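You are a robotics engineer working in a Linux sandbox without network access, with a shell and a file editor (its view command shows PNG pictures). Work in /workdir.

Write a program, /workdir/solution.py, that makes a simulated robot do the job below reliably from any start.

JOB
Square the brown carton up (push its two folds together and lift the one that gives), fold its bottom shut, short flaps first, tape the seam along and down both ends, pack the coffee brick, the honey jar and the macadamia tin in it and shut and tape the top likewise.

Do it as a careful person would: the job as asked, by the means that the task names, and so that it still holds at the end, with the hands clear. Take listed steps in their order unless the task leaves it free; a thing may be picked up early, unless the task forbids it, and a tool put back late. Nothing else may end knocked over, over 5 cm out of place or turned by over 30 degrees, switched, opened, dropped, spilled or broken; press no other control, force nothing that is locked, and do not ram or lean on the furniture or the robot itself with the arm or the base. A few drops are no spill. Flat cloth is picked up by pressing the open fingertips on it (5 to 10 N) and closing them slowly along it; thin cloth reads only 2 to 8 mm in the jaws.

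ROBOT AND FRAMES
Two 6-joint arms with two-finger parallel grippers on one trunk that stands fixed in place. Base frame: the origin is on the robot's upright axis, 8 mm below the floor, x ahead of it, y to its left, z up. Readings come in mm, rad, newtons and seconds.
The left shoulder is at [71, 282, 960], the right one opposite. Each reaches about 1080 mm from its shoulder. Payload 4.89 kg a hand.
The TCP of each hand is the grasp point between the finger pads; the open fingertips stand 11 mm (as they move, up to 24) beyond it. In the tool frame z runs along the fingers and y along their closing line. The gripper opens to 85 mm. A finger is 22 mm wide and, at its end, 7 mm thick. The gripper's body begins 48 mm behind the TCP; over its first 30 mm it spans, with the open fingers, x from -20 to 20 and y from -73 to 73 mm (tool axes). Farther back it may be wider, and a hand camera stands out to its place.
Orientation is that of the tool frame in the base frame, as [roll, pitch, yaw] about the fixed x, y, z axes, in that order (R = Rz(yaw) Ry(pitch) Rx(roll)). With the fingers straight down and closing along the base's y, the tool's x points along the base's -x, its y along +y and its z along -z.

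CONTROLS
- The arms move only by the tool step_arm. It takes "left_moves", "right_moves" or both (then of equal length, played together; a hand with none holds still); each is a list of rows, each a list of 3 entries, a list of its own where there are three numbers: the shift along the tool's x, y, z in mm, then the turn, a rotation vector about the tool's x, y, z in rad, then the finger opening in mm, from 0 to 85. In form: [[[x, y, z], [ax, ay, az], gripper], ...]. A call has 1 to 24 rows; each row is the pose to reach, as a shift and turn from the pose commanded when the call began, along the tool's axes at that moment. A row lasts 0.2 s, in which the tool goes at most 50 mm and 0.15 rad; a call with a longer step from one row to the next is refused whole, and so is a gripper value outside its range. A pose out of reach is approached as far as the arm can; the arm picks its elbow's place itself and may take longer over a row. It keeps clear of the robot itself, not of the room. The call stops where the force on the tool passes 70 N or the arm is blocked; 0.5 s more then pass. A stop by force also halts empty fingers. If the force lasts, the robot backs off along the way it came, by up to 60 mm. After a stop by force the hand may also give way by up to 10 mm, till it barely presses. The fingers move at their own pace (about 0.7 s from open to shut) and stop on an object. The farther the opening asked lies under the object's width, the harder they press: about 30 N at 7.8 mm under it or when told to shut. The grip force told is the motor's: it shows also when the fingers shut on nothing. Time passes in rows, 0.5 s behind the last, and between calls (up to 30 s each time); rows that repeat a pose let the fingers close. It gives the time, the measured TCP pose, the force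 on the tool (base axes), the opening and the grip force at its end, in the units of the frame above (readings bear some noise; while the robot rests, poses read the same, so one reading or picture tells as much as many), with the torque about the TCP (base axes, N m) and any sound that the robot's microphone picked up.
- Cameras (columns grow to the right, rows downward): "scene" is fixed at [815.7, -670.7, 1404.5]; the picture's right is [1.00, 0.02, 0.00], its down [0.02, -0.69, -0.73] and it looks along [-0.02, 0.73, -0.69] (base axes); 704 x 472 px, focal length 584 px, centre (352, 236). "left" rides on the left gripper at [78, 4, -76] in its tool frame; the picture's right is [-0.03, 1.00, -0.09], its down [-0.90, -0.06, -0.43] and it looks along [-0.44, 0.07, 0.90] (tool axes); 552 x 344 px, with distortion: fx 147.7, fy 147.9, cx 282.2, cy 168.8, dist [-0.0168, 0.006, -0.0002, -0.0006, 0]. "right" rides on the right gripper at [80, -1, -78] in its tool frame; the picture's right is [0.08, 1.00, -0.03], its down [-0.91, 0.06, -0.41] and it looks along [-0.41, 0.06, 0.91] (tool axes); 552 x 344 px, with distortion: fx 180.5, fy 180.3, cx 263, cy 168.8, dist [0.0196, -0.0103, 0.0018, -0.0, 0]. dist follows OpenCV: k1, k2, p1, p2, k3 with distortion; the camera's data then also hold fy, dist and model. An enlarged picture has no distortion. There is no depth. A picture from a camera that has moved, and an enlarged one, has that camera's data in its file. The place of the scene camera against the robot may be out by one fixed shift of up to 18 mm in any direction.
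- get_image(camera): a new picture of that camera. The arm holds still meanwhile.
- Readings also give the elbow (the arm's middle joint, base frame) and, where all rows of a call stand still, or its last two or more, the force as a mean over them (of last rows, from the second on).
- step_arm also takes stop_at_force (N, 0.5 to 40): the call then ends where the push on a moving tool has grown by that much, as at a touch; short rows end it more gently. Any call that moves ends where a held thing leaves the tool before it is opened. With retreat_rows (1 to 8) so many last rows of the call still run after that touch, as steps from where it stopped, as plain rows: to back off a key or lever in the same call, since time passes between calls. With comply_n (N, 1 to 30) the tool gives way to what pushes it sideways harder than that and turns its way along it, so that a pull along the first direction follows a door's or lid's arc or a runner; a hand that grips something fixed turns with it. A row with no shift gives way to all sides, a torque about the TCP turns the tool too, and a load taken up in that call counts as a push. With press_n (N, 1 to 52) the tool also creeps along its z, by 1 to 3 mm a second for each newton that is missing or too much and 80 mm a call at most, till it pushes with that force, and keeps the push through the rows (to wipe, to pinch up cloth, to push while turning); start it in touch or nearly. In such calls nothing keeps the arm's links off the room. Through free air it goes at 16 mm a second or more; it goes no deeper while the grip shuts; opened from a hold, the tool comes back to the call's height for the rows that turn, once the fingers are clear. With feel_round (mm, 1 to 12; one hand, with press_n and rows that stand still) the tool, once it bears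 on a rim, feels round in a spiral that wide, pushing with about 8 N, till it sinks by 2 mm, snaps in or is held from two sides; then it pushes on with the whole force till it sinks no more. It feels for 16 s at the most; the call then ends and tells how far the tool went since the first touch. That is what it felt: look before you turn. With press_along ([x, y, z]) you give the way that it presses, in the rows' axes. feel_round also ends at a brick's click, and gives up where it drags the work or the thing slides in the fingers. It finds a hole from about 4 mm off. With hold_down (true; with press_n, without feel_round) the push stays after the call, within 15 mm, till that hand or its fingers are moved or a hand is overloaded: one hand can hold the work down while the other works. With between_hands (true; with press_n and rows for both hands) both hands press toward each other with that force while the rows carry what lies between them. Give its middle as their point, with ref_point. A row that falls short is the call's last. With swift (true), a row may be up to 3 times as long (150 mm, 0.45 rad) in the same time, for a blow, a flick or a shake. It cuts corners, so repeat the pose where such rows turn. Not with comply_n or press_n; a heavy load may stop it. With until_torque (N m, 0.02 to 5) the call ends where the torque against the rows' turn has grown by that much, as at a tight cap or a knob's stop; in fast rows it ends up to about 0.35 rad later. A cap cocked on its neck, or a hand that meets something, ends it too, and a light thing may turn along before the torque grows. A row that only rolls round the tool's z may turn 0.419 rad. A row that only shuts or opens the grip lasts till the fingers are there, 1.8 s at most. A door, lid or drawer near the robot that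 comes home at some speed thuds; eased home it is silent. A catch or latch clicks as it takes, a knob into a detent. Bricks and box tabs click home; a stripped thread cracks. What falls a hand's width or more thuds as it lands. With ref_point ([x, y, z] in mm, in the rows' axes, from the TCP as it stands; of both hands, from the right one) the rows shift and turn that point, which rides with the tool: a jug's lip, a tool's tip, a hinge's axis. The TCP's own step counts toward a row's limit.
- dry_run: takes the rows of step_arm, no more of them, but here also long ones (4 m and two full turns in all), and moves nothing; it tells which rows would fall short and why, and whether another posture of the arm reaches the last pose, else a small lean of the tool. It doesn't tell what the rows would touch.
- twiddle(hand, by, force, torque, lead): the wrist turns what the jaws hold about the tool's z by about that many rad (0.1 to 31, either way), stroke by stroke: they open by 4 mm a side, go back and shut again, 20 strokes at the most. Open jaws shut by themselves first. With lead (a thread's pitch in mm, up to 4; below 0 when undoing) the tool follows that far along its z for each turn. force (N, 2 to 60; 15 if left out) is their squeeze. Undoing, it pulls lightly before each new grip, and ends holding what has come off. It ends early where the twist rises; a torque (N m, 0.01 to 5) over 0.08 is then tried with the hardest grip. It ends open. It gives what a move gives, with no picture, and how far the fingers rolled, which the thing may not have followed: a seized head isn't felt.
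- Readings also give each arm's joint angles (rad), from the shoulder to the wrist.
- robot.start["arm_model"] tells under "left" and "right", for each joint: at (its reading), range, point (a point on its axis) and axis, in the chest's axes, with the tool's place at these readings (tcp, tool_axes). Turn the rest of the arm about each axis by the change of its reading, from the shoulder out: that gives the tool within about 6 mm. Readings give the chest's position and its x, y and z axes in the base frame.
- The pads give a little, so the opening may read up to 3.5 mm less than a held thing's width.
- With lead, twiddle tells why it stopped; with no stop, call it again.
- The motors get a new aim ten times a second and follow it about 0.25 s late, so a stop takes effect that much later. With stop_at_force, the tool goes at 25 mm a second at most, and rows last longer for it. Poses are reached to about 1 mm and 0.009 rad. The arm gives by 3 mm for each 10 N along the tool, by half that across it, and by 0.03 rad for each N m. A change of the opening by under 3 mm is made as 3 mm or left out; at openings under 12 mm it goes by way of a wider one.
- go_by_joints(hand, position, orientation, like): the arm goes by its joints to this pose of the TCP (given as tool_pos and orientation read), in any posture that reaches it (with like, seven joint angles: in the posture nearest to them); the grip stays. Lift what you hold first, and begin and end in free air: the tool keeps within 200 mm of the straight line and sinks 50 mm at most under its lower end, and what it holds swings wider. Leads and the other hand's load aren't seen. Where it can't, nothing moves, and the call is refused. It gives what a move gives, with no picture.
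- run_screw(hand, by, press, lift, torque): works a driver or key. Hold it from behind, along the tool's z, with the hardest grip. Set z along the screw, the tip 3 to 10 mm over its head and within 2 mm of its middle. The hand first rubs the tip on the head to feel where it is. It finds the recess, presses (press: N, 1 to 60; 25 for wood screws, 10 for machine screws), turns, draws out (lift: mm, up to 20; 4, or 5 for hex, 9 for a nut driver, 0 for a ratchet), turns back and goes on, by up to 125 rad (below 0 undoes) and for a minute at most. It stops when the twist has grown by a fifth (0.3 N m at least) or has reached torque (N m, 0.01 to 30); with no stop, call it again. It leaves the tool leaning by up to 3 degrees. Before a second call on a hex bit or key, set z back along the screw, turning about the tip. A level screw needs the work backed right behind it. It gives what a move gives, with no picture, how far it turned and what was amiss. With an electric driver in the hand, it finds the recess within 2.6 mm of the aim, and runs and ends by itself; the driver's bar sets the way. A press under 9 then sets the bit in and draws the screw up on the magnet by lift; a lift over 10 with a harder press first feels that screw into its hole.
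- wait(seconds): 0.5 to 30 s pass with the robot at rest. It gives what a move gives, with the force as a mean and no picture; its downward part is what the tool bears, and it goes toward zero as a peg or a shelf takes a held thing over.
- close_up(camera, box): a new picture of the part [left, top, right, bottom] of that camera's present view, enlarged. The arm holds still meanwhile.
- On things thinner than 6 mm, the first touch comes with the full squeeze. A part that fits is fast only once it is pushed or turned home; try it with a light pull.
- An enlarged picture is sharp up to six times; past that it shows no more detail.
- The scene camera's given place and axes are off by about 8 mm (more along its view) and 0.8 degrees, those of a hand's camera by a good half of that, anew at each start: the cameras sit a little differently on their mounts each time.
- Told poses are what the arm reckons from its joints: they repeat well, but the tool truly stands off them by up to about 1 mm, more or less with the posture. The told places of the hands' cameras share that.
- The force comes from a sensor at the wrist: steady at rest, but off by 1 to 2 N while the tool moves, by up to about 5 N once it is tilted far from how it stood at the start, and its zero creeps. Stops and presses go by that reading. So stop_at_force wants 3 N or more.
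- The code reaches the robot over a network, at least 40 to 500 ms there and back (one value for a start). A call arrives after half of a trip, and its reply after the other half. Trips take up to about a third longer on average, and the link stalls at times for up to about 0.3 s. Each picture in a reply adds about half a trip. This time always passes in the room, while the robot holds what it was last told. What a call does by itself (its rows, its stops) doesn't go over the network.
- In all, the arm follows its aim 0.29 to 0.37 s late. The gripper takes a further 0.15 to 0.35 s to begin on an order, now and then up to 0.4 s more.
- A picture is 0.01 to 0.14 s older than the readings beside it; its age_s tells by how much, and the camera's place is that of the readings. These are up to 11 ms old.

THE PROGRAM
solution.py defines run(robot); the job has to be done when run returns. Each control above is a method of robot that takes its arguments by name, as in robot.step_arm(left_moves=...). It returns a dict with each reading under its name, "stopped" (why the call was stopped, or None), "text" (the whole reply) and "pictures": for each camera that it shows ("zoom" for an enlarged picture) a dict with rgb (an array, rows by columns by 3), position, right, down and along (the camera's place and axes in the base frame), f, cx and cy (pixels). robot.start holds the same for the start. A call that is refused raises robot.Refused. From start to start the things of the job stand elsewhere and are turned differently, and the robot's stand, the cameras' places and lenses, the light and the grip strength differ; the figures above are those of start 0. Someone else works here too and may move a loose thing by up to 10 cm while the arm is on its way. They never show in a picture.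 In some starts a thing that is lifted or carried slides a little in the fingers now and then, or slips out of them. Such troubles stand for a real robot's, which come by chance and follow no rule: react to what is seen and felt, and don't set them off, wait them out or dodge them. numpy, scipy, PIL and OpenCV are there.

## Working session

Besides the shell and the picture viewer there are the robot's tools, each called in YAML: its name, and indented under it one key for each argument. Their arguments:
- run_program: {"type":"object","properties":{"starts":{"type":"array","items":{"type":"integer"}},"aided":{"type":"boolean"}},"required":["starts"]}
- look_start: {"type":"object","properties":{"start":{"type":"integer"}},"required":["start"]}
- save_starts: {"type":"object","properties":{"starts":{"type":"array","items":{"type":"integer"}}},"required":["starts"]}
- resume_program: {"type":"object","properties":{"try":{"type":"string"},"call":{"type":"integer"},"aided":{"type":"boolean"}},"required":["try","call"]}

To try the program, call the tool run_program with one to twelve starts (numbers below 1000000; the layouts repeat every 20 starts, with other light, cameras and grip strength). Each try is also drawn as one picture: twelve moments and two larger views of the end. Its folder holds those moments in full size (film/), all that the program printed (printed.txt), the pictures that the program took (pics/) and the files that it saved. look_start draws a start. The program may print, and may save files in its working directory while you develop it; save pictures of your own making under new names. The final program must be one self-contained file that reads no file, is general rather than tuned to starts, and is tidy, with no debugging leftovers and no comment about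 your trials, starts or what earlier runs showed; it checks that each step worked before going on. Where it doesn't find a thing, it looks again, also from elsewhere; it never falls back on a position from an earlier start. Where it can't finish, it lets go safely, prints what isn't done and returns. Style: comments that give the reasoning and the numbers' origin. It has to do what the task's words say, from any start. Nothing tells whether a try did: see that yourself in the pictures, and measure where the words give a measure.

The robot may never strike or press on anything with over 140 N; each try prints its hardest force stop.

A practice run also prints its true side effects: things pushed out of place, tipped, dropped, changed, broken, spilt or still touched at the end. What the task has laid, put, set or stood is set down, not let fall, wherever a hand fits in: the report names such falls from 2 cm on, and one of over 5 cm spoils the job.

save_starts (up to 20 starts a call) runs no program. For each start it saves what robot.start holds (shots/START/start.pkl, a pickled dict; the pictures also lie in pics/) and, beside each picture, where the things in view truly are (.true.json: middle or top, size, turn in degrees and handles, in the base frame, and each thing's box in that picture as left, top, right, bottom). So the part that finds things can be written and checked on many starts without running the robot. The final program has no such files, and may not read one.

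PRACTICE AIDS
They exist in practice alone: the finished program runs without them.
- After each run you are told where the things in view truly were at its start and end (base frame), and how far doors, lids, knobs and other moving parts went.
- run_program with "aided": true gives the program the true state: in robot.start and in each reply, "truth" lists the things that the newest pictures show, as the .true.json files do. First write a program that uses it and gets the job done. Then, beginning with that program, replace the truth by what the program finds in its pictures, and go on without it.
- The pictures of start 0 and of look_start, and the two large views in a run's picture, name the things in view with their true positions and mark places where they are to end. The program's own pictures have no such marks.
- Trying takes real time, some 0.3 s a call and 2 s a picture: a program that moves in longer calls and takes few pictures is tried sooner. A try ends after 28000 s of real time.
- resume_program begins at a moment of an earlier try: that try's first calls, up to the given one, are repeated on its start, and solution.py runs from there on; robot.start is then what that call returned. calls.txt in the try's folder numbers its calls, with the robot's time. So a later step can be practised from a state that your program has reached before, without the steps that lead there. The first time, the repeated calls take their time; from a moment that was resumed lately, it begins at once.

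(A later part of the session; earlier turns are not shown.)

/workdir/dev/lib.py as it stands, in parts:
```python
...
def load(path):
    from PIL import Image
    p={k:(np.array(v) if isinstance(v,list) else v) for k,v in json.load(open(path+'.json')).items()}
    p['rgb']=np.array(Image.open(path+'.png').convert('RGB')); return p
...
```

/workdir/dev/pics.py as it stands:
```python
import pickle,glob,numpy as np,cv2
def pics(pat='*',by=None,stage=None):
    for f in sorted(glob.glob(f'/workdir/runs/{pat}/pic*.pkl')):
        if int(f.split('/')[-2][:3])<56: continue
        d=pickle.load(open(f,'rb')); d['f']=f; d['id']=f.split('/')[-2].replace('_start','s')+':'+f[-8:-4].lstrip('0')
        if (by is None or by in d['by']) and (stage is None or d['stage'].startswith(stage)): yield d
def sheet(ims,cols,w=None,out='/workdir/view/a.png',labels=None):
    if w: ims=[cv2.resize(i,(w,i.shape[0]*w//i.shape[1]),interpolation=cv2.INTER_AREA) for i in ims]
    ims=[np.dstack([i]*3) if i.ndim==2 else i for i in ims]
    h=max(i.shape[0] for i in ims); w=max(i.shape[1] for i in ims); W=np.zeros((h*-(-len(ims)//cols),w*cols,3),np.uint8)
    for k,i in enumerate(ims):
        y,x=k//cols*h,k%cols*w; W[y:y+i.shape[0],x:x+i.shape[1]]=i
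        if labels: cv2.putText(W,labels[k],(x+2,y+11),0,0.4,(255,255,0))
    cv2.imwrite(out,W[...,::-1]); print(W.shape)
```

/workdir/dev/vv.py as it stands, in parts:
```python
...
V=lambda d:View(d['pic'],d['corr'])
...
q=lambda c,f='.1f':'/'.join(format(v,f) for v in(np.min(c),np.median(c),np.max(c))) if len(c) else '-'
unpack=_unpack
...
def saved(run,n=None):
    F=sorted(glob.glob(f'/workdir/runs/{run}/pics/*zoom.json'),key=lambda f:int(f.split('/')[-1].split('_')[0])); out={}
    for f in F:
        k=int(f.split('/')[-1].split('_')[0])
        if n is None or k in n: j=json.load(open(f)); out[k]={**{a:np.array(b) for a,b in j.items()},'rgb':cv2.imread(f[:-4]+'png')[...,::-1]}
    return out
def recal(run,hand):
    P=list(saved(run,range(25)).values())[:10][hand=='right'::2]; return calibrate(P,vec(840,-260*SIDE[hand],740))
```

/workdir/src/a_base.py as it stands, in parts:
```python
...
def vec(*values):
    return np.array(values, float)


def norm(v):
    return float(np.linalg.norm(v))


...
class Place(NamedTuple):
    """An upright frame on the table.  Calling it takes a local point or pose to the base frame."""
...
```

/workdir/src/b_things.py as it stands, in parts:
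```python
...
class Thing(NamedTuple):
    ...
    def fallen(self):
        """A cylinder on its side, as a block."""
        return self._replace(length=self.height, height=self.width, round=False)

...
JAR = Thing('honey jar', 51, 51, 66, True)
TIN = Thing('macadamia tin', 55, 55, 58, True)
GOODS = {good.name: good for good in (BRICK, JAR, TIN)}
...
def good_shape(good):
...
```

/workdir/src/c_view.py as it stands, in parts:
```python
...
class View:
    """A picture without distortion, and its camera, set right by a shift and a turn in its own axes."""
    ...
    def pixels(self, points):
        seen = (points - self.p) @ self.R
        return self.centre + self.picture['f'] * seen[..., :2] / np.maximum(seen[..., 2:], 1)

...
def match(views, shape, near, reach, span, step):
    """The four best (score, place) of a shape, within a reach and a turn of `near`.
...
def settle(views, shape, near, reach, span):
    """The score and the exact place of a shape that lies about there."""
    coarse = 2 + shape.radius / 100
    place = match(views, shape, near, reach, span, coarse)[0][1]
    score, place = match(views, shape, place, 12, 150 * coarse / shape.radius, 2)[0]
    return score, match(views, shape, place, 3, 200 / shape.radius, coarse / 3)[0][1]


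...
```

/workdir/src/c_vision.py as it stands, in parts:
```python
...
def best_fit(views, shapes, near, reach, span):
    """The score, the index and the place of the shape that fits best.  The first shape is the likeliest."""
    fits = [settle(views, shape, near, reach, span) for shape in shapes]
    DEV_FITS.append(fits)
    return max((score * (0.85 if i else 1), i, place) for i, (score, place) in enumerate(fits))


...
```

run_program:
  starts: [115,116,117,118,119,120,121,122,123,125]

```text
start 115: the program ran to its end; ended at 1017 s after 542 calls; force stops 0; side effects: none; picture: runs/077_start115/film.png
truly, at the start (base frame, mm): brown carton middle [835.0, -37.0, 732.0], turned -69.0 degrees; coffee brick middle [948.0, 333.0, 755.0], turned -58.0 degrees; brown carton inside top [793.0, -53.0, 809.0], turned -69.0 degrees; honey jar middle [823.0, 227.0, 763.0], turned -124.0 degrees; macadamia tin middle [690.0, 325.0, 759.0], turned 37.0 degrees; brown carton left bottom flap middle [745.0, -40.0, 738.0], turned to 0.0 degrees (shut 90.0, open 0.0); brown carton front bottom flap middle [752.0, -69.0, 732.0], turned to 0.0 degrees (shut 90.0, open 0.0); brown carton back bottom flap middle [806.0, -209.0, 741.0], turned to 0.0 degrees (shut 90.0, open 0.0); brown carton right bottom flap middle [820.0, -236.0, 735.0], turned to -0.0 degrees (shut 90.0, open 0.0); brown carton left wall middle [824.0, -9.0, 738.0], turned to 2.0 degrees (shut 90.0, open 0.0); brown carton back wall middle [889.0, -177.0, 741.0], turned to 178.0 degrees (shut 90.0, open 0.0)
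truly, at the end (base frame, mm): brown carton middle [878.0, 18.0, 783.0], turned -57.0 degrees; coffee brick middle [820.0, -21.0, 762.0], turned 1.0 degrees; brown carton inside top [814.0, -24.0, 738.0], turned -57.0 degrees; honey jar middle [840.0, -80.0, 770.0], turned 150.0 degrees; macadamia tin middle [791.0, 41.0, 766.0], turned 129.0 degrees; brown carton left top flap middle [776.0, 33.0, 829.0], turned to 90.0 degrees (shut 90.0, open 0.0); brown carton left wall middle [755.0, 65.0, 783.0], turned to 90.1 degrees (shut 90.0, open 0.0); brown carton front top flap middle [846.0, -3.0, 833.0], turned to 90.3 degrees (shut 90.0, open 0.0); brown carton back top flap middle [781.0, -45.0, 833.0], turned to 90.3 degrees (shut 90.0, open 0.0); red tape gun middle [981.0, -426.0, 759.0], turned 56.0 degrees; brown carton left bottom flap middle [776.0, 33.0, 736.0], turned to 89.7 degrees (shut 90.0, open 0.0); brown carton right top flap middle [852.0, -81.0, 829.0], turned to 90.0 degrees (shut 90.0, open 0.0); brown carton back wall middle [749.0, -66.0, 783.0], turned to 89.9 degrees (shut 90.0, open 0.0); brown carton front bottom flap middle [846.0, -3.0, 732.0], turned to 90.0 degrees (shut 90.0, open 0.0)
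truly, parts that move: brown carton left bottom flap turns from 90 (shut) to 0 (open) degrees: 0 at the start, 0 to 90.7 on the way, 89.7 at the end; brown carton front bottom flap turns from 90 (shut) to 0 (open) degrees: 0 at the start, 0 to 90.3 on the way, 90 at the end; brown carton back bottom flap turns from 90 (shut) to 0 (open) degrees: 0 at the start, -0.9 to 90.3 on the way, 90 at the end; brown carton right bottom flap turns from 90 (shut) to 0 (open) degrees: -0 at the start, -0 to 91 on the way, 89.7 at the end; brown carton left wall turns from 90 (shut) to 0 (open) degrees: 2 at the start, 2 to 135 on the way, 90.1 at the end; brown carton back wall turns from 90 (shut) to 0 (open) degrees: 178 at the start, 45 to 178 on the way, 89.9 at the end; brown carton right wall turns from 90 (shut) to 0 (open) degrees: 2 at the start, 2 to 135 on the way, 90.1 at the end; brown carton back top flap turns from 90 (shut) to 0 (open) degrees: 0 at the start, -0.1 to 90.3 on the way, 90.3 at the end
The carton is packed, shut and taped.

start 116: the program ran to its end; ended at 1111 s after 607 calls; force stops 0; side effects: none; picture: runs/077_start116/film.png
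truly, at the start (base frame, mm): brown carton middle [775.0, -93.0, 743.0], turned -97.0 degrees; coffee brick middle [1018.0, 64.0, 766.0], turned -81.0 degrees; brown carton inside top [731.0, -88.0, 820.0], turned -97.0 degrees; honey jar middle [888.0, 73.0, 774.0], turned -94.0 degrees; macadamia tin middle [715.0, 173.0, 770.0], turned -65.0 degrees; brown carton back bottom flap middle [669.0, -231.0, 752.0], turned to 0.0 degrees (shut 90.0, open 0.0); brown carton right bottom flap middle [670.0, -262.0, 746.0], turned to -0.0 degrees (shut 90.0, open 0.0); brown carton front bottom flap middle [687.0, -83.0, 743.0], turned to 0.0 degrees (shut 90.0, open 0.0); brown carton back wall middle [757.0, -242.0, 752.0], turned to 178.0 degrees (shut 90.0, open 0.0); brown carton left bottom flap middle [694.0, -53.0, 750.0], turned to 0.0 degrees (shut 90.0, open 0.0); brown carton right wall middle [754.0, -272.0, 746.0], turned to 2.0 degrees (shut 90.0, open 0.0); brown carton left wall middle [779.0, -63.0, 750.0], turned to 2.0 degrees (shut 90.0, open 0.0); brown carton back top flap middle [846.0, -252.0, 752.0], turned to 0.0 degrees (shut 90.0, open 0.0); brown carton right top flap middle [838.0, -282.0, 746.0], turned to -0.0 degrees (shut 90.0, open 0.0)
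truly, at the end (base frame, mm): brown carton middle [877.0, 16.0, 794.0], turned -56.0 degrees; coffee brick middle [823.0, -22.0, 774.0], turned 1.0 degrees; brown carton inside top [813.0, -26.0, 749.0], turned -56.0 degrees; honey jar middle [841.0, -83.0, 782.0], turned -166.0 degrees; macadamia tin middle [792.0, 37.0, 778.0], turned 26.0 degrees; red tape gun middle [772.0, -564.0, 770.0], turned -39.0 degrees; brown carton left top flap middle [774.0, 31.0, 841.0], turned to 89.9 degrees (shut 90.0, open 0.0); brown carton left wall middle [753.0, 63.0, 794.0], turned to 90.6 degrees (shut 90.0, open 0.0); brown carton front top flap middle [845.0, -5.0, 844.0], turned to 90.2 degrees (shut 90.0, open 0.0); brown carton back top flap middle [780.0, -46.0, 844.0], turned to 90.2 degrees (shut 90.0, open 0.0); brown carton left bottom flap middle [774.0, 31.0, 747.0], turned to 89.7 degrees (shut 90.0, open 0.0); brown carton right top flap middle [851.0, -83.0, 841.0], turned to 89.9 degrees (shut 90.0, open 0.0); brown carton back wall middle [748.0, -67.0, 794.0], turned to 89.4 degrees (shut 90.0, open 0.0); brown carton front bottom flap middle [845.0, -5.0, 743.0], turned to 90.0 degrees (shut 90.0, open 0.0)
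truly, parts that move: brown carton back bottom flap turns from 90 (shut) to 0 (open) degrees: 0 at the start, 0 to 90.3 on the way, 90 at the end; brown carton right bottom flap turns from 90 (shut) to 0 (open) degrees: -0 at the start, -0 to 90.4 on the way, 89.7 at the end; brown carton front bottom flap turns from 90 (shut) to 0 (open) degrees: 0 at the start, 0 to 90.3 on the way, 90 at the end; brown carton back wall turns from 90 (shut) to 0 (open) degrees: 178 at the start, 45 to 178 on the way, 89.4 at the end; brown carton left bottom flap turns from 90 (shut) to 0 (open) degrees: 0 at the start, 0 to 90 on the way, 89.7 at the end; brown carton right wall turns from 90 (shut) to 0 (open) degrees: 2 at the start, 2 to 135 on the way, 90.6 at the end; brown carton left wall turns from 90 (shut) to 0 (open) degrees: 2 at the start, 2 to 135 on the way, 90.6 at the end; brown carton back top flap turns from 90 (shut) to 0 (open) degrees: 0 at the start, 0 to 90.3 on the way, 90.2 at the end
put_aside: a hand met something on its way; trying again.
The carton is packed, shut and taped.

start 117: the program ran to its end; ended at 1009 s after 581 calls; force stops 0; side effects: none; picture: runs/077_start117/film.png
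truly, at the start (base frame, mm): brown carton middle [865.0, -155.0, 737.0], turned -105.0 degrees; coffee brick middle [956.0, -23.0, 760.0], turned -11.0 degrees; brown carton inside top [822.0, -143.0, 813.0], turned -105.0 degrees; honey jar middle [705.0, 13.0, 768.0], turned 91.0 degrees; macadamia tin middle [772.0, 186.0, 764.0], turned 93.0 degrees; brown carton back bottom flap middle [740.0, -276.0, 746.0], turned to 0.0 degrees (shut 90.0, open 0.0); brown carton right bottom flap middle [736.0, -306.0, 739.0], turned to -0.0 degrees (shut 90.0, open 0.0); brown carton front bottom flap middle [780.0, -132.0, 737.0], turned to 0.0 degrees (shut 90.0, open 0.0); brown carton left bottom flap middle [791.0, -104.0, 743.0], turned to 0.0 degrees (shut 90.0, open 0.0); brown carton back wall middle [826.0, -300.0, 746.0], turned to 178.0 degrees (shut 90.0, open 0.0); brown carton right wall middle [818.0, -329.0, 739.0], turned to 2.0 degrees (shut 90.0, open 0.0); brown carton left wall middle [873.0, -126.0, 743.0], turned to 2.0 degrees (shut 90.0, open 0.0)
truly, at the end (base frame, mm): brown carton middle [876.0, 17.0, 787.0], turned -56.0 degrees; coffee brick middle [820.0, -22.0, 767.0], turned 0.0 degrees; brown carton inside top [812.0, -25.0, 743.0], turned -56.0 degrees; honey jar middle [840.0, -83.0, 775.0], turned 19.0 degrees; macadamia tin middle [790.0, 39.0, 771.0], turned -160.0 degrees; brown carton left top flap middle [775.0, 32.0, 834.0], turned to 90.0 degrees (shut 90.0, open 0.0); brown carton left wall middle [753.0, 63.0, 787.0], turned to 89.1 degrees (shut 90.0, open 0.0); red tape gun middle [859.0, -548.0, 764.0], turned -45.0 degrees; brown carton front top flap middle [844.0, -4.0, 838.0], turned to 90.3 degrees (shut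 90.0, open 0.0); brown carton back top flap middle [781.0, -48.0, 838.0], turned to 90.3 degrees (shut 90.0, open 0.0); brown carton left bottom flap middle [775.0, 32.0, 740.0], turned to 89.7 degrees (shut 90.0, open 0.0); brown carton right top flap middle [850.0, -83.0, 834.0], turned to 90.0 degrees (shut 90.0, open 0.0); brown carton back wall middle [749.0, -69.0, 787.0], turned to 90.9 degrees (shut 90.0, open 0.0); brown carton front bottom flap middle [844.0, -4.0, 737.0], turned to 90.0 degrees (shut 90.0, open 0.0)
truly, parts that move: brown carton back bottom flap turns from 90 (shut) to 0 (open) degrees: 0 at the start, -0.4 to 90.3 on the way, 90 at the end; brown carton right bottom flap turns from 90 (shut) to 0 (open) degrees: -0 at the start, -0 to 90 on the way, 89.7 at the end; brown carton front bottom flap turns from 90 (shut) to 0 (open) degrees: 0 at the start, 0 to 90.3 on the way, 90 at the end; brown carton left bottom flap turns from 90 (shut) to 0 (open) degrees: 0 at the start, 0 to 90 on the way, 89.7 at the end; brown carton back wall turns from 90 (shut) to 0 (open) degrees: 178 at the start, 45 to 178 on the way, 90.9 at the end; brown carton right wall turns from 90 (shut) to 0 (open) degrees: 2 at the start, 2 to 135 on the way, 89.1 at the end; brown carton left wall turns from 90 (shut) to 0 (open) degrees: 2 at the start, 2 to 135 on the way, 89.1 at the end; brown carton back top flap turns from 90 (shut) to 0 (open) degrees: 0 at the start, -0.1 to 90.3 on the way, 90.3 at the end
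The carton is packed, shut and taped.

start 118: the program ran to its end; ended at 984 s after 555 calls; force stops 0; side effects: none; picture: runs/077_start118/film.png
truly, at the start (base frame, mm): brown carton middle [748.0, -56.0, 744.0], turned -65.0 degrees; coffee brick middle [809.0, 165.0, 767.0], turned -49.0 degrees; brown carton inside top [708.0, -74.0, 820.0], turned -65.0 degrees; honey jar middle [671.0, 242.0, 775.0], turned -78.0 degrees; macadamia tin middle [937.0, 145.0, 771.0], turned -46.0 degrees; brown carton back bottom flap middle [731.0, -229.0, 753.0], turned to 0.0 degrees (shut 90.0, open 0.0); brown carton right bottom flap middle [747.0, -255.0, 746.0], turned to -0.0 degrees (shut 90.0, open 0.0); brown carton back wall middle [811.0, -191.0, 753.0], turned to 178.0 degrees (shut 90.0, open 0.0); brown carton right wall middle [824.0, -219.0, 746.0], turned to 2.0 degrees (shut 90.0, open 0.0); brown carton front bottom flap middle [667.0, -93.0, 744.0], turned to 0.0 degrees (shut 90.0, open 0.0); brown carton left bottom flap middle [658.0, -64.0, 750.0], turned to 0.0 degrees (shut 90.0, open 0.0); brown carton back top flap middle [892.0, -154.0, 753.0], turned to 0.0 degrees (shut 90.0, open 0.0); brown carton left wall middle [735.0, -28.0, 750.0], turned to 2.0 degrees (shut 90.0, open 0.0); brown carton right top flap middle [901.0, -183.0, 746.0], turned to -0.0 degrees (shut 90.0, open 0.0); brown carton front top flap middle [828.0, -18.0, 744.0], turned to 0.0 degrees (shut 90.0, open 0.0); brown carton left top flap middle [812.0, 8.0, 750.0], turned to 0.0 degrees (shut 90.0, open 0.0)
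truly, at the end (base frame, mm): brown carton middle [877.0, 18.0, 794.0], turned -56.0 degrees; coffee brick middle [819.0, -22.0, 774.0], turned 1.0 degrees; brown carton inside top [813.0, -25.0, 750.0], turned -56.0 degrees; honey jar middle [841.0, -81.0, 782.0], turned -156.0 degrees; macadamia tin middle [791.0, 36.0, 778.0], turned 61.0 degrees; brown carton left top flap middle [775.0, 32.0, 841.0], turned to 90.0 degrees (shut 90.0, open 0.0); brown carton left wall middle [753.0, 64.0, 794.0], turned to 89.9 degrees (shut 90.0, open 0.0); brown carton front top flap middle [845.0, -4.0, 845.0], turned to 90.3 degrees (shut 90.0, open 0.0); brown carton back top flap middle [780.0, -46.0, 845.0], turned to 90.3 degrees (shut 90.0, open 0.0); brown carton left bottom flap middle [775.0, 32.0, 747.0], turned to 89.7 degrees (shut 90.0, open 0.0); brown carton right top flap middle [851.0, -82.0, 841.0], turned to 90.0 degrees (shut 90.0, open 0.0); red tape gun middle [1035.0, -502.0, 771.0], turned 18.0 degrees; brown carton back wall middle [749.0, -68.0, 794.0], turned to 90.1 degrees (shut 90.0, open 0.0); brown carton front bottom flap middle [845.0, -4.0, 744.0], turned to 90.0 degrees (shut 90.0, open 0.0)
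truly, parts that move: brown carton back bottom flap turns from 90 (shut) to 0 (open) degrees: 0 at the start, 0 to 90.3 on the way, 90 at the end; brown carton right bottom flap turns from 90 (shut) to 0 (open) degrees: -0 at the start, -0 to 90 on the way, 89.7 at the end; brown carton back wall turns from 90 (shut) to 0 (open) degrees: 178 at the start, 45 to 178 on the way, 90.1 at the end; brown carton right wall turns from 90 (shut) to 0 (open) degrees: 2 at the start, 2 to 135 on the way, 89.9 at the end; brown carton front bottom flap turns from 90 (shut) to 0 (open) degrees: 0 at the start, 0 to 90.3 on the way, 90 at the end; brown carton left bottom flap turns from 90 (shut) to 0 (open) degrees: 0 at the start, 0 to 90.1 on the way, 89.7 at the end; brown carton back top flap turns from 90 (shut) to 0 (open) degrees: 0 at the start, 0 to 90.3 on the way, 90.3 at the end; brown carton left wall turns from 90 (shut) to 0 (open) degrees: 2 at the start, 2 to 135 on the way, 89.9 at the end
The carton is packed, shut and taped.

start 119: the program ran to its end; ended at 1170 s after 582 calls; force stops 0; side effects: none; picture: runs/077_start119/film.png
truly, at the start (base frame, mm): brown carton middle [738.0, -194.0, 732.0], turned -92.0 degrees; coffee brick middle [838.0, 93.0, 756.0], turned -88.0 degrees; brown carton inside top [693.0, -192.0, 809.0], turned -92.0 degrees; honey jar middle [811.0, -26.0, 764.0], turned -7.0 degrees; macadamia tin middle [746.0, 201.0, 760.0], turned -76.0 degrees; brown carton back bottom flap middle [645.0, -341.0, 742.0], turned to 0.0 degrees (shut 90.0, open 0.0); brown carton front bottom flap middle [649.0, -191.0, 732.0], turned to 0.0 degrees (shut 90.0, open 0.0); brown carton left bottom flap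 middle [654.0, -161.0, 739.0], turned to 0.0 degrees (shut 90.0, open 0.0); brown carton right bottom flap middle [648.0, -371.0, 735.0], turned to -0.0 degrees (shut 90.0, open 0.0); brown carton back wall middle [734.0, -343.0, 742.0], turned to 178.0 degrees (shut 90.0, open 0.0); brown carton left wall middle [738.0, -164.0, 739.0], turned to 2.0 degrees (shut 90.0, open 0.0); brown carton right wall middle [733.0, -374.0, 735.0], turned to 2.0 degrees (shut 90.0, open 0.0)
truly, at the end (base frame, mm): brown carton middle [877.0, 17.0, 783.0], turned -56.0 degrees; coffee brick middle [819.0, -20.0, 763.0], turned 1.0 degrees; honey jar middle [841.0, -81.0, 771.0], turned -78.0 degrees; macadamia tin middle [790.0, 39.0, 767.0], turned 15.0 degrees; brown carton left top flap middle [773.0, 33.0, 830.0], turned to 90.0 degrees (shut 90.0, open 0.0); brown carton left wall middle [753.0, 65.0, 783.0], turned to 91.5 degrees (shut 90.0, open 0.0); brown carton front top flap middle [845.0, -4.0, 834.0], turned to 90.3 degrees (shut 90.0, open 0.0); brown carton back top flap middle [779.0, -44.0, 834.0], turned to 90.3 degrees (shut 90.0, open 0.0); red tape gun middle [921.0, -607.0, 760.0], turned -14.0 degrees; brown carton left bottom flap middle [773.0, 33.0, 736.0], turned to 89.7 degrees (shut 90.0, open 0.0); brown carton right top flap middle [851.0, -80.0, 830.0], turned to 90.0 degrees (shut 90.0, open 0.0); brown carton back wall middle [747.0, -65.0, 783.0], turned to 88.5 degrees (shut 90.0, open 0.0); brown carton front bottom flap middle [845.0, -4.0, 732.0], turned to 90.0 degrees (shut 90.0, open 0.0)
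truly, parts that move: brown carton back bottom flap turns from 90 (shut) to 0 (open) degrees: 0 at the start, 0 to 90.3 on the way, 90 at the end; brown carton front bottom flap turns from 90 (shut) to 0 (open) degrees: 0 at the start, 0 to 90.3 on the way, 90 at the end; brown carton left bottom flap turns from 90 (shut) to 0 (open) degrees: 0 at the start, 0 to 91 on the way, 89.7 at the end; brown carton right bottom flap turns from 90 (shut) to 0 (open) degrees: -0 at the start, -0 to 90.9 on the way, 89.7 at the end; brown carton back wall turns from 90 (shut) to 0 (open) degrees: 178 at the start, 45 to 178 on the way, 88.5 at the end; brown carton left wall turns from 90 (shut) to 0 (open) degrees: 2 at the start, 2 to 135 on the way, 91.5 at the end; brown carton right wall turns from 90 (shut) to 0 (open) degrees: 2 at the start, 2 to 135 on the way, 91.5 at the end; brown carton back top flap turns from 90 (shut) to 0 (open) degrees: 0 at the start, 0 to 90.3 on the way, 90.3 at the end
The carton is packed, shut and taped.

start 120: the program ran to its end; ended at 1170 s after 594 calls; force stops 0; side effects: none; picture: runs/077_start120/film.png
truly, at the start (base frame, mm): coffee brick middle [751.0, 225.0, 773.0], turned 48.0 degrees; brown carton inside top [784.0, -52.0, 826.0], turned -98.0 degrees; honey jar middle [999.0, 219.0, 781.0], turned 106.0 degrees; macadamia tin middle [791.0, 84.0, 777.0], turned -27.0 degrees; brown carton back bottom flap middle [718.0, -194.0, 759.0], turned to 0.0 degrees (shut 90.0, open 0.0); brown carton right bottom flap middle [718.0, -224.0, 752.0], turned to -0.0 degrees (shut 90.0, open 0.0); brown carton back wall middle [806.0, -207.0, 759.0], turned to 178.0 degrees (shut 90.0, open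 0.0); brown carton right wall middle [802.0, -237.0, 752.0], turned to 2.0 degrees (shut 90.0, open 0.0); brown carton front bottom flap middle [740.0, -45.0, 749.0], turned to 0.0 degrees (shut 90.0, open 0.0); brown carton left bottom flap middle [749.0, -16.0, 756.0], turned to 0.0 degrees (shut 90.0, open 0.0); brown carton right top flap middle [886.0, -249.0, 752.0], turned to -0.0 degrees (shut 90.0, open 0.0); brown carton back top flap middle [894.0, -220.0, 759.0], turned to 0.0 degrees (shut 90.0, open 0.0); brown carton left wall middle [833.0, -29.0, 756.0], turned to 2.0 degrees (shut 90.0, open 0.0)
truly, at the end (base frame, mm): brown carton middle [877.0, 18.0, 800.0], turned -56.0 degrees; coffee brick middle [822.0, -22.0, 780.0], turned 2.0 degrees; brown carton inside top [813.0, -24.0, 755.0], turned -56.0 degrees; honey jar middle [840.0, -84.0, 788.0], turned 20.0 degrees; macadamia tin middle [788.0, 37.0, 784.0], turned 83.0 degrees; brown carton left top flap middle [775.0, 33.0, 847.0], turned to 90.0 degrees (shut 90.0, open 0.0); red tape gun middle [884.0, -430.0, 777.0], turned -50.0 degrees; brown carton left wall middle [754.0, 64.0, 800.0], turned to 89.5 degrees (shut 90.0, open 0.0); brown carton front top flap middle [845.0, -3.0, 851.0], turned to 90.3 degrees (shut 90.0, open 0.0); brown carton back top flap middle [781.0, -46.0, 851.0], turned to 90.3 degrees (shut 90.0, open 0.0); brown carton left bottom flap middle [775.0, 33.0, 753.0], turned to 89.7 degrees (shut 90.0, open 0.0); brown carton right top flap middle [851.0, -82.0, 847.0], turned to 90.0 degrees (shut 90.0, open 0.0); brown carton back wall middle [749.0, -68.0, 800.0], turned to 90.5 degrees (shut 90.0, open 0.0); brown carton front bottom flap middle [845.0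, -3.0, 749.0], turned to 90.0 degrees (shut 90.0, open 0.0)
truly, parts that move: brown carton back bottom flap turns from 90 (shut) to 0 (open) degrees: 0 at the start, 0 to 90.3 on the way, 90 at the end; brown carton right bottom flap turns from 90 (shut) to 0 (open) degrees: -0 at the start, -0 to 91.1 on the way, 89.7 at the end; brown carton back wall turns from 90 (shut) to 0 (open) degrees: 178 at the start, 45.3 to 178 on the way, 90.5 at the end; brown carton right wall turns from 90 (shut) to 0 (open) degrees: 2 at the start, 2 to 134.7 on the way, 89.5 at the end; brown carton front bottom flap turns from 90 (shut) to 0 (open) degrees: 0 at the start, 0 to 90.3 on the way, 90 at the end; brown carton left bottom flap turns from 90 (shut) to 0 (open) degrees: 0 at the start, 0 to 91.2 on the way, 89.7 at the end; brown carton right top flap turns from 90 (shut) to 0 (open) degrees: -0 at the start, -0 to 91.3 on the way, 90 at the end; brown carton back top flap turns from 90 (shut) to 0 (open) degrees: 0 at the start, -0.1 to 90.3 on the way, 90.3 at the end
put_aside: the left hand is empty; trying again.
tape: the right hand is empty; trying again.
The carton is packed, shut and taped.

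start 121: the program ran to its end; ended at 987 s after 556 calls; force stops 0; side effects: none; picture: runs/077_start121/film.png
truly, at the start (base frame, mm): brown carton middle [833.0, -103.0, 748.0], turned -79.0 degrees; coffee brick middle [865.0, 186.0, 771.0], turned -40.0 degrees; brown carton inside top [789.0, -112.0, 825.0], turned -79.0 degrees; honey jar middle [874.0, 291.0, 779.0], turned -46.0 degrees; macadamia tin middle [683.0, 143.0, 775.0], turned 77.0 degrees; brown carton front bottom flap middle [746.0, -120.0, 748.0], turned to 0.0 degrees (shut 90.0, open 0.0); brown carton back bottom flap middle [774.0, -267.0, 757.0], turned to 0.0 degrees (shut 90.0, open 0.0); brown carton left bottom flap middle [744.0, -89.0, 755.0], turned to 0.0 degrees (shut 90.0, open 0.0)
truly, at the end (base frame, mm): brown carton middle [877.0, 20.0, 799.0], turned -56.0 degrees; coffee brick middle [821.0, -21.0, 778.0], turned 1.0 degrees; brown carton inside top [813.0, -22.0, 754.0], turned -56.0 degrees; honey jar middle [841.0, -80.0, 787.0], turned -117.0 degrees; macadamia tin middle [789.0, 38.0, 783.0], turned 155.0 degrees; brown carton left top flap middle [774.0, 35.0, 846.0], turned to 90.0 degrees (shut 90.0, open 0.0); brown carton left wall middle [753.0, 67.0, 799.0], turned to 90.2 degrees (shut 90.0, open 0.0); red tape gun middle [894.0, -505.0, 775.0], turned 8.0 degrees; brown carton front top flap middle [845.0, -1.0, 849.0], turned to 90.3 degrees (shut 90.0, open 0.0); brown carton back top flap middle [780.0, -43.0, 849.0], turned to 90.3 degrees (shut 90.0, open 0.0); brown carton left bottom flap middle [774.0, 35.0, 752.0], turned to 89.7 degrees (shut 90.0, open 0.0); brown carton right top flap middle [851.0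, -79.0, 846.0], turned to 90.0 degrees (shut 90.0, open 0.0); brown carton back wall middle [748.0, -64.0, 799.0], turned to 89.8 degrees (shut 90.0, open 0.0); brown carton front bottom flap middle [845.0, -1.0, 748.0], turned to 90.0 degrees (shut 90.0, open 0.0)
truly, parts that move: brown carton front bottom flap turns from 90 (shut) to 0 (open) degrees: 0 at the start, 0 to 90.3 on the way, 90 at the end; brown carton back bottom flap turns from 90 (shut) to 0 (open) degrees: 0 at the start, 0 to 90.3 on the way, 90 at the end; brown carton left bottom flap turns from 90 (shut) to 0 (open) degrees: 0 at the start, 0 to 90 on the way, 89.7 at the end; brown carton back wall turns from 90 (shut) to 0 (open) degrees: 178 at the start, 45 to 178 on the way, 89.8 at the end; brown carton back top flap turns from 90 (shut) to 0 (open) degrees: 0 at the start, 0 to 90.3 on the way, 90.3 at the end; brown carton left wall turns from 90 (shut) to 0 (open) degrees: 2 at the start, 2 to 135 on the way, 90.2 at the end; brown carton front top flap turns from 90 (shut) to 0 (open) degrees: 0 at the start, -0.2 to 90.3 on the way, 90.3 at the end; brown carton left top flap turns from 90 (shut) to 0 (open) degrees: 0 at the start, 0 to 91.3 on the way, 90 at the end
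The carton is packed, shut and taped.

start 122: the program ran to its end; ended at 993 s after 570 calls; force stops 0; side effects: none; picture: runs/077_start122/film.png
truly, at the start (base frame, mm): brown carton middle [781.0, 54.0, 736.0], turned -100.0 degrees; coffee brick middle [982.0, 121.0, 759.0], turned 39.0 degrees; brown carton inside top [737.0, 62.0, 812.0], turned -100.0 degrees; honey jar middle [755.0, 301.0, 767.0], turned 167.0 degrees; macadamia tin middle [825.0, 204.0, 763.0], turned 177.0 degrees; brown carton back bottom flap middle [667.0, -77.0, 745.0], turned to 0.0 degrees (shut 90.0, open 0.0); brown carton back wall middle [754.0, -93.0, 745.0], turned to 178.0 degrees (shut 90.0, open 0.0); brown carton front bottom flap middle [694.0, 70.0, 736.0], turned to 0.0 degrees (shut 90.0, open 0.0); brown carton left bottom flap middle [703.0, 99.0, 742.0], turned to 0.0 degrees (shut 90.0, open 0.0); brown carton back top flap middle [842.0, -109.0, 745.0], turned to 0.0 degrees (shut 90.0, open 0.0); brown carton left wall middle [787.0, 84.0, 742.0], turned to 2.0 degrees (shut 90.0, open 0.0)
truly, at the end (base frame, mm): brown carton middle [876.0, 18.0, 786.0], turned -57.0 degrees; coffee brick middle [819.0, -21.0, 766.0], turned -179.0 degrees; brown carton inside top [812.0, -25.0, 742.0], turned -57.0 degrees; honey jar middle [840.0, -82.0, 774.0], turned 83.0 degrees; macadamia tin middle [789.0, 36.0, 770.0], turned -91.0 degrees; brown carton left top flap middle [775.0, 33.0, 833.0], turned to 90.0 degrees (shut 90.0, open 0.0); red tape gun middle [836.0, -362.0, 763.0], turned -30.0 degrees; brown carton left wall middle [754.0, 64.0, 786.0], turned to 89.6 degrees (shut 90.0, open 0.0); brown carton front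 top flap middle [844.0, -3.0, 837.0], turned to 90.3 degrees (shut 90.0, open 0.0); brown carton back top flap middle [780.0, -47.0, 837.0], turned to 90.3 degrees (shut 90.0, open 0.0); brown carton left bottom flap middle [775.0, 33.0, 739.0], turned to 89.7 degrees (shut 90.0, open 0.0); brown carton right top flap middle [850.0, -82.0, 833.0], turned to 90.0 degrees (shut 90.0, open 0.0); brown carton back wall middle [748.0, -68.0, 786.0], turned to 90.4 degrees (shut 90.0, open 0.0); brown carton front bottom flap middle [844.0, -3.0, 736.0], turned to 90.0 degrees (shut 90.0, open 0.0)
truly, parts that move: brown carton back bottom flap turns from 90 (shut) to 0 (open) degrees: 0 at the start, -0.2 to 90.3 on the way, 90 at the end; brown carton back wall turns from 90 (shut) to 0 (open) degrees: 178 at the start, 45 to 178 on the way, 90.4 at the end; brown carton front bottom flap turns from 90 (shut) to 0 (open) degrees: 0 at the start, 0 to 90.3 on the way, 90 at the end; brown carton left bottom flap turns from 90 (shut) to 0 (open) degrees: 0 at the start, 0 to 90.5 on the way, 89.7 at the end; brown carton back top flap turns from 90 (shut) to 0 (open) degrees: 0 at the start, 0 to 90.3 on the way, 90.3 at the end; brown carton left wall turns from 90 (shut) to 0 (open) degrees: 2 at the start, 2 to 135 on the way, 89.6 at the end; brown carton left top flap turns from 90 (shut) to 0 (open) degrees: 0 at the start, 0 to 90.7 on the way, 90 at the end; brown carton front top flap turns from 90 (shut) to 0 (open) degrees: 0 at the start, -0.3 to 90.3 on the way, 90.3 at the end
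tape: the right hand is empty; trying again.
The carton is packed, shut and taped.

start 123: the program ran to its end; ended at 195 s after 209 calls; force stops 0; side effects: none; picture: runs/077_start123/film.png
truly, at the start (base frame, mm): brown carton middle [818.0, -220.0, 735.0], turned -81.0 degrees; coffee brick middle [1037.0, 107.0, 758.0], turned 65.0 degrees; brown carton inside top [774.0, -227.0, 812.0], turned -81.0 degrees; honey jar middle [850.0, 18.0, 766.0], turned 121.0 degrees; macadamia tin middle [850.0, 164.0, 762.0], turned -151.0 degrees; brown carton back bottom flap middle [755.0, -382.0, 744.0], turned to 0.0 degrees (shut 90.0, open 0.0); brown carton front bottom flap middle [731.0, -234.0, 735.0], turned to 0.0 degrees (shut 90.0, open 0.0); brown carton left bottom flap middle [730.0, -204.0, 742.0], turned to 0.0 degrees (shut 90.0, open 0.0); brown carton right bottom flap middle [763.0, -411.0, 738.0], turned to -0.0 degrees (shut 90.0, open 0.0)
truly, at the end (base frame, mm): brown carton middle [818.0, -220.0, 735.0], turned -81.0 degrees; coffee brick middle [1037.0, 107.0, 758.0], turned 65.0 degrees; brown carton inside top [774.0, -227.0, 812.0], turned -81.0 degrees; honey jar middle [850.0, 18.0, 766.0], turned 121.0 degrees; macadamia tin middle [890.0, 215.0, 762.0], turned -136.0 degrees; brown carton back bottom flap middle [755.0, -382.0, 744.0], turned to 0.0 degrees (shut 90.0, open 0.0); brown carton right bottom flap middle [763.0, -411.0, 738.0], turned to -0.0 degrees (shut 90.0, open 0.0); brown carton back wall middle [842.0, -368.0, 744.0], turned to 178.0 degrees (shut 90.0, open 0.0); brown carton right wall middle [847.0, -398.0, 738.0], turned to 2.0 degrees (shut 90.0, open 0.0); red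 tape gun middle [834.0, -585.0, 762.0], turned 0.0 degrees; brown carton right top flap middle [931.0, -384.0, 738.0], turned to -0.0 degrees (shut 90.0, open 0.0); brown carton back top flap middle [930.0, -354.0, 744.0], turned to 0.0 degrees (shut 90.0, open 0.0); brown carton front bottom flap middle [731.0, -234.0, 735.0], turned to 0.0 degrees (shut 90.0, open 0.0); brown carton left bottom flap middle [730.0, -204.0, 742.0], turned to 0.0 degrees (shut 90.0, open 0.0); brown carton left wall middle [814.0, -190.0, 742.0], turned to 2.0 degrees (shut 90.0, open 0.0); brown carton front top flap middle [906.0, -206.0, 735.0], turned to 0.0 degrees (shut 90.0, open 0.0)
truly, parts that move: brown carton back bottom flap turns from 90 (shut) to 0 (open) degrees: 0 at the start, 0 to 0 on the way, 0 at the end; brown carton front bottom flap turns from 90 (shut) to 0 (open) degrees: 0 at the start, 0 to 0 on the way, 0 at the end; brown carton left bottom flap turns from 90 (shut) to 0 (open) degrees: 0 at the start, 0 to 0 on the way, 0 at the end; brown carton right bottom flap turns from 90 (shut) to 0 (open) degrees: -0 at the start, -0 to -0 on the way, -0 at the end; brown carton left wall turns from 90 (shut) to 0 (open) degrees: 2 at the start, 2 to 2 on the way, 2 at the end; brown carton back wall turns from 90 (shut) to 0 (open) degrees: 178 at the start, 178 to 178 on the way, 178 at the end; brown carton left top flap turns from 90 (shut) to 0 (open) degrees: 0 at the start, 0 to 0 on the way, 0 at the end; brown carton front top flap turns from 90 (shut) to 0 (open) degrees: 0 at the start, 0 to 0 on the way, 0 at the end
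put_aside: the honey jar is not where it was; trying again.
put_aside: the honey jar is not where it was; trying again.
put_aside: the honey jar is not where it was; trying again.
put_aside: the honey jar is not where it was; trying again.
put_aside: the honey jar is not where it was; trying again.
Stopped, because the honey jar is not where it was.  Not done: make room for the carton, square the carton up, turn its bottom up, fold the bottom shut, tape the bottom, turn the carton over, pack the goods, fold the top shut, tape the top

start 125: the program ran to its end; ended at 1153 s after 574 calls; force stops 0; side effects: none; picture: runs/077_start125/film.png
truly, at the start (base frame, mm): brown carton middle [837.0, -157.0, 744.0], turned -117.0 degrees; coffee brick middle [933.0, 181.0, 767.0], turned -12.0 degrees; brown carton inside top [797.0, -137.0, 820.0], turned -117.0 degrees; honey jar middle [774.0, 53.0, 775.0], turned 77.0 degrees; macadamia tin middle [779.0, 184.0, 771.0], turned 48.0 degrees; brown carton back bottom flap middle [689.0, -249.0, 753.0], turned to 0.0 degrees (shut 90.0, open 0.0); brown carton right bottom flap middle [679.0, -278.0, 746.0], turned to -0.0 degrees (shut 90.0, open 0.0); brown carton back wall middle [768.0, -290.0, 753.0], turned to 178.0 degrees (shut 90.0, open 0.0); brown carton front bottom flap middle [758.0, -116.0, 744.0], turned to 0.0 degrees (shut 90.0, open 0.0); brown carton left bottom flap middle [775.0, -91.0, 750.0], turned to 0.0 degrees (shut 90.0, open 0.0); brown carton left wall middle [851.0, -130.0, 750.0], turned to 2.0 degrees (shut 90.0, open 0.0); brown carton back top flap middle [847.0, -331.0, 753.0], turned to 0.0 degrees (shut 90.0, open 0.0)
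truly, at the end (base frame, mm): brown carton middle [876.0, 17.0, 794.0], turned -57.0 degrees; coffee brick middle [821.0, -23.0, 774.0], turned 1.0 degrees; brown carton inside top [812.0, -25.0, 750.0], turned -57.0 degrees; honey jar middle [840.0, -84.0, 782.0], turned 9.0 degrees; macadamia tin middle [790.0, 33.0, 778.0], turned 155.0 degrees; red tape gun middle [859.0, -465.0, 771.0], turned -6.0 degrees; brown carton left top flap middle [775.0, 32.0, 841.0], turned to 90.0 degrees (shut 90.0, open 0.0); brown carton left wall middle [753.0, 63.0, 794.0], turned to 89.4 degrees (shut 90.0, open 0.0); brown carton front top flap middle [844.0, -4.0, 845.0], turned to 90.3 degrees (shut 90.0, open 0.0); brown carton back top flap middle [781.0, -48.0, 845.0], turned to 90.3 degrees (shut 90.0, open 0.0); brown carton left bottom flap middle [775.0, 32.0, 747.0], turned to 89.7 degrees (shut 90.0, open 0.0); brown carton right top flap middle [850.0, -83.0, 841.0], turned to 90.0 degrees (shut 90.0, open 0.0); brown carton back wall middle [749.0, -69.0, 794.0], turned to 90.6 degrees (shut 90.0, open 0.0); brown carton front bottom flap middle [844.0, -4.0, 744.0], turned to 90.0 degrees (shut 90.0, open 0.0)
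truly, parts that move: brown carton back bottom flap turns from 90 (shut) to 0 (open) degrees: 0 at the start, 0 to 90.3 on the way, 90 at the end; brown carton right bottom flap turns from 90 (shut) to 0 (open) degrees: -0 at the start, -0 to 90.4 on the way, 89.7 at the end; brown carton back wall turns from 90 (shut) to 0 (open) degrees: 178 at the start, 45.3 to 178 on the way, 90.6 at the end; brown carton front bottom flap turns from 90 (shut) to 0 (open) degrees: 0 at the start, 0 to 90.3 on the way, 90 at the end; brown carton left bottom flap turns from 90 (shut) to 0 (open) degrees: 0 at the start, 0 to 90.4 on the way, 89.7 at the end; brown carton left wall turns from 90 (shut) to 0 (open) degrees: 2 at the start, 2 to 134.7 on the way, 89.4 at the end; brown carton back top flap turns from 90 (shut) to 0 (open) degrees: 0 at the start, 0 to 90.3 on the way, 90.3 at the end; brown carton front top flap turns from 90 (shut) to 0 (open) degrees: 0 at the start, -0.7 to 90.3 on the way, 90.3 at the end
The carton is packed, shut and taped.
```

```bash
cd /workdir; grep close_up runs/077_start123/calls.txt | cut -d' ' -f1 | tr '\n' ' ' | cut -c60-400; sed -n '/^def best_fit/,/^class Eyes/p' src/c_vision.py; sed -n '/^def fit_map/,/^def match/p' src/c_view.py; python3 - <<'E'
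exec(open('dev/vv.py').read())
P=saved('077_start123'); K=[k for k in P if P[k]['position'][2]<1010][2:8]; K=[max(k for k in P if k<K[0])]+K[:5]
sheet([P[k]['rgb'] for k in K],3,330,labels=[f"{k} {P[k]['position'].round()}" for k in K])
E
```

```text
 33 34 36 37 38 39 40 41 43 44 45 46 47 48 49 50 51 52 53 54 56 57 68 69 70 71 72 73 74 75 77 78 79 80 81 82 84 85 86 87 88 89 90 91 92 93 94 95 97 98 99 100 101 102 110 111 112 113 114 115 117 118 119 120 121 122 130 131 132 133 134 135 137 138 139 140 141 142 150 151 152 153 154 155 157 158 159 160 161 162 170 171 172 173 174 175 177 178
def best_fit(views, shapes, near, reach, span):
    """The score, the index and the place of the shape that fits best.  The first shape is the likeliest."""
    fits = [settle(views, shape, near, reach, span) for shape in shapes]
    DEV_FITS.append(fits)
    return max((score * (0.85 if i else 1), i, place) for i, (score, place) in enumerate(fits))


class Eyes:
def fit_map(view, shape, near, reach, turns, step):
    """For each turn and each place within reach of `near`, how well the shape's edges and paint show there."""
    sides = reach < 150  # over a wider reach the perspective changes too much for one stencil
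    pairs = [stencils(view, shape, near._replace(yaw=near.yaw + turn), step, sides) for turn in turns]
    colours = view.colours(grid(near.o + shape.height * Z, (int(reach / step) + len(pairs[0][0]) / 2) * step, step))
    field, painted = edge_field(colours), likeness(colours, shape.paint)
    # Labels and glare may hide half of the paint without loss.
    return [cv2.matchTemplate(field, edges, cv2.TM_CCORR)
            * np.minimum(1, 0.2 + 1.5 * cv2.matchTemplate(painted, area, cv2.TM_CCORR)) for edges, area in pairs]


def match(views, shape, near, reach, span, step):
(414, 990, 3)
```

View /workdir/view/a.png

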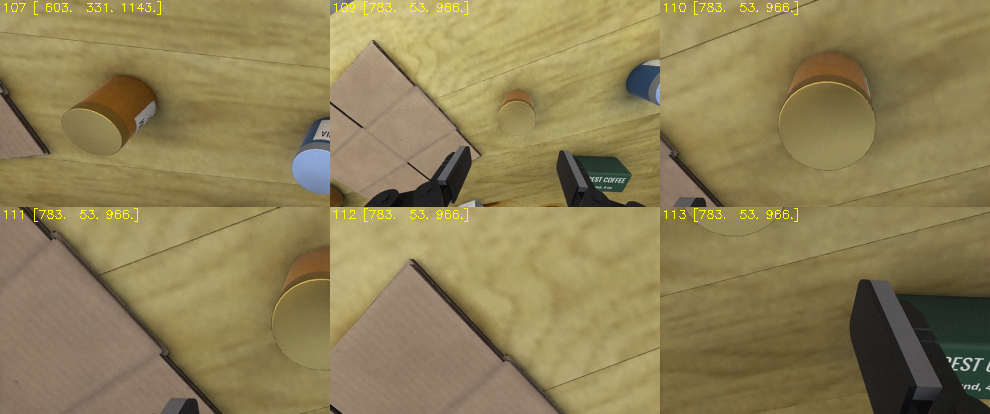

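```bash
cd /workdir && sed -n 1,8p src/c_vision.py; sed -n '/^def edge_field/,/^def fit_map/p' src/c_view.py; python3 - <<'E'
exec(open('dev/vv.py').read())
P=saved('077_start123'); c,l=recal('077_start123','left'); print(l)
S=[good_shape(JAR),good_shape(JAR.fallen())]; T=Place(vec(850,18,733),0)
for k in [k for k in P if 100<=k<=135]:
    v=View(P[k],c); a=P[k]['along']; 
    px=v.pixels(T.o[None]+66*Z)[0]; h,w=P[k]['rgb'].shape[:2]
    if 60<px[0]<w-60 and 60<px[1]<h-60:
        s,i,p=best_fit([v],S,T,30,90); print(k,P[k]['position'].round(),round(float(P[k]['f'])),round(float(s),2),i,(p.o-T.o)[:2])
# history: true and false scores for goods
tr={};fa={}
for f in glob.glob('runs/06[2-6]*/seen.pkl'):
    for s in pickle.load(open(f,'rb')):
        if s['what'] in('jar','tin','brick') and s['sc']:
            m=sorted(max([x[0]]+[.85*y for y in x[1:]]) for x in s['sc'])
            if s['found'] and s['e'] and norm(s['e'][:2])<10: tr.setdefault(s['what'],[]).append(m.pop())
            fa.setdefault(s['what'],[]).extend(m)
for k in tr: print(k,len(tr[k]),np.sort(tr[k])[:8].round(2).tolist(),len(fa[k]),np.sort(fa[k])[::-1][:10].round(2).tolist())
E
```

```text
MOST_SHIFT = 125  # how far from its last place a thing is looked for; someone may move it by 100 mm
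# The least scores; a score is about the part of an outline that shows.  Card stands out little from
# a wooden table.  A fallen gun hides much of itself, but nothing else is red.  The goods stand out
# well, but a knot in the wood or a finger may fit their small outlines almost by half.
CARD_SCORE, FLAT_SCORE, GUN_SCORE, GOOD_SCORE = 0.2, 0.23, 0.28, 0.48

def edge_field(colours):
    """Edges as vectors of the doubled angle, which near length 1 where they stand out of the grain."""
    planes = np.dstack([colours[..., 1], hues(colours)])
    slopes = cv2.Sobel(planes, -1, 1, 0) + 1j * cv2.Sobel(planes, -1, 0, 1)
    grain = np.ma.median(np.ma.masked_invalid(np.abs(slopes)), axis=(0, 1)).filled(0) + 0.01
    doubled = np.nan_to_num((slopes / grain) ** 2).sum(axis=2)
    doubled /= np.abs(doubled) + 12  # half length at 3.5 times the grain
    return cv2.GaussianBlur(np.dstack([doubled.real, doubled.imag]).astype(np.float32), None, 1)


def likeness(colours, paint):
    """From 0 to 1, how well colours keep within a paint's hues."""
    inside = np.minimum(hues(colours) - paint[0], paint[1] - hues(colours)).min(axis=-1)
    return np.nan_to_num(np.clip(0.5 + 10 * inside, 0, 1)).astype(np.float32)


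def stencils(view, shape, place, step, sides):
    """The edges and the area that a shape there shows, in the plane of its top; with or without its sides."""
    half = int(shape.radius * 1.2 / step + 30 / step)
    edges, area = np.zeros((2 * half + 1,) * 2 + (2,), np.float32), np.zeros((2 * half + 1,) * 2, np.float32)

    def flatten(points):
        points = view.onto(place.o[2] + shape.height, place(points)) if sides else place(points)
        return ((points - place.o)[:, :2] / step + half).astype(np.float32)

    outlines = [cv2.convexHull(flatten(solid))[:, 0] for solid in shape.solids + shape.rims]
    for outline in outlines[:len(shape.solids)]:
        cv2.fillConvexPoly(area, np.rint(outline).astype(np.int32), 1)
    for line in outlines:
        for a, b in zip(line, np.roll(line, 1, axis=0)):
            doubled = 2 * (heading(b - a) + 90)
            ends = np.rint([16 * a, 16 * b]).astype(int)  # in sixteenths of a pixel
            cv2.line(edges, *ends, (cos(doubled), sin(doubled)), shift=4)
    return edges / np.linalg.norm(edges, axis=2).sum(), area / area.sum()


def fit_map(view, shape, near, reach, turns, step):
734.5436158729946
100 [ 603.  331. 1143.] 805 0.56 0 [ 2.3 -1.2]
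101 [ 603.  331. 1143.] 179 0.51 0 [ 3.  -0.8]
103 [ 603.  331. 1143.] 804 0.56 0 [ 2.3 -1.2]
107 [ 603.  331. 1143.] 804 0.57 0 [ 2.3 -1.2]
109 [783.  53. 966.] 228 0.42 0 [ 0.8 -0.8]
110 [783.  53. 966.] 590 0.47 0 [0. 0.]
125 [ 663.  272. 1143.] 179 0.53 0 [ 2.3 -1.2]
128 [ 663.  272. 1143.] 805 0.54 0 [ 2.3 -1.5]
130 [ 663.  272. 1143.] 804 0.53 0 [ 2.3 -1.5]
132 [777.  39. 966.] 234 0.42 0 [0.8 0. ]
133 [777.  39. 966.] 590 0.47 0 [0.8 0. ]
brick 157 [0.62, 0.65, 0.68, 0.69, 0.69, 0.69, 0.69, 0.69] 9 [0.08, 0.08, 0.08, 0.08, 0.08, 0.07, 0.07, 0.07, 0.06]
tin 133 [0.56, 0.57, 0.57, 0.57, 0.58, 0.58, 0.58, 0.58] 75 [0.37, 0.37, 0.37, 0.36, 0.36, 0.36, 0.36, 0.36, 0.35, 0.35]
jar 115 [0.62, 0.63, 0.63, 0.66, 0.66, 0.67, 0.67, 0.67] 15 [0.3, 0.29, 0.29, 0.29, 0.29, 0.28, 0.25, 0.22, 0.22, 0.21]
```

```bash
cd /workdir && cat > /tmp/t.py <<'E'
exec(open('dev/vv.py').read())
from multiprocessing import Pool
def sc(v,shape,near):
    s,p=settle([v],shape,near,30,90); return [s]+[match([v],shape,p,3,200/shape.radius,st)[0][0] for st in (1.3,(2+shape.radius/100)/3)],p
def job(f):
    d=pickle.load(open(f,'rb'))
    if 'good' not in d['by'] or d['look'] is None or int(f[-8:-4])==d['look']+1: return
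    a=unpack(d['args']); name=a[0]; t=d['T'].get(name)
    if not t or not GOODS[name].round or t.get('tilt',0)>20: return
    v=V(d); z=d['table']+8*('lies_inside' in d['by']); h,w=d['pic']['rgb'].shape[:2]; P=d['pic']
    ray=np.array(P['along'])*P['f']+np.array(P['right'])*(w/2-P['cx'])+np.array(P['down'])*(h/2-P['cy']); o=v.p+ray*(z+30-v.p[2])/ray[2]; o[2]=z
    s,p=sc(v,good_shape(GOODS[name]),Place(o,0)); return name,norm((p.o-t['centre'])[:2])<10,s
P=saved('077_start123'); c,l=recal('077_start123','left')
for k in (100,110,128,133): print(k,np.round(sc(View(P[k],c),good_shape(JAR),Place(vec(850,18,733),0))[0],2).tolist())
R=[r for r in map(job,glob.glob('runs/06[2-6]*/pic*.pkl')+glob.glob('runs/057*/pic*.pkl')) if r]
for n in (JAR.name,TIN.name):
    for ok in (True,False):
        A=np.array([s for a,b,s in R if a==n and b==ok]); print(n,ok,len(A),[q(A[:,i],'.2f') for i in range(3)],q((A[:,0]+A[:,2])/2,'.2f'),q(A[:,[0,2]].max(1),'.2f'))
E
timeout 560 python3 /tmp/t.py
```

```text
100 [0.5600000023841858, 0.6399999856948853, 0.699999988079071]
110 [0.4699999988079071, 0.5699999928474426, 0.6600000262260437]
128 [0.5400000214576721, 0.6299999952316284, 0.6800000071525574]
133 [0.4699999988079071, 0.5799999833106995, 0.6600000262260437]
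honey jar True 160 ['0.50/0.75/0.85', '0.62/0.81/0.90', '0.67/0.83/0.91'] 0.60/0.79/0.88 0.67/0.83/0.91
honey jar False 23 ['0.03/0.21/0.34', '0.03/0.22/0.30', '0.04/0.22/0.29'] 0.03/0.21/0.32 0.04/0.23/0.34
macadamia tin True 177 ['0.25/0.81/0.87', '0.29/0.87/0.91', '0.33/0.89/0.94'] 0.29/0.85/0.90 0.33/0.89/0.94
macadamia tin False 56 ['0.01/0.22/0.39', '0.01/0.22/0.39', '0.01/0.20/0.36'] 0.01/0.22/0.37 0.01/0.23/0.39
```

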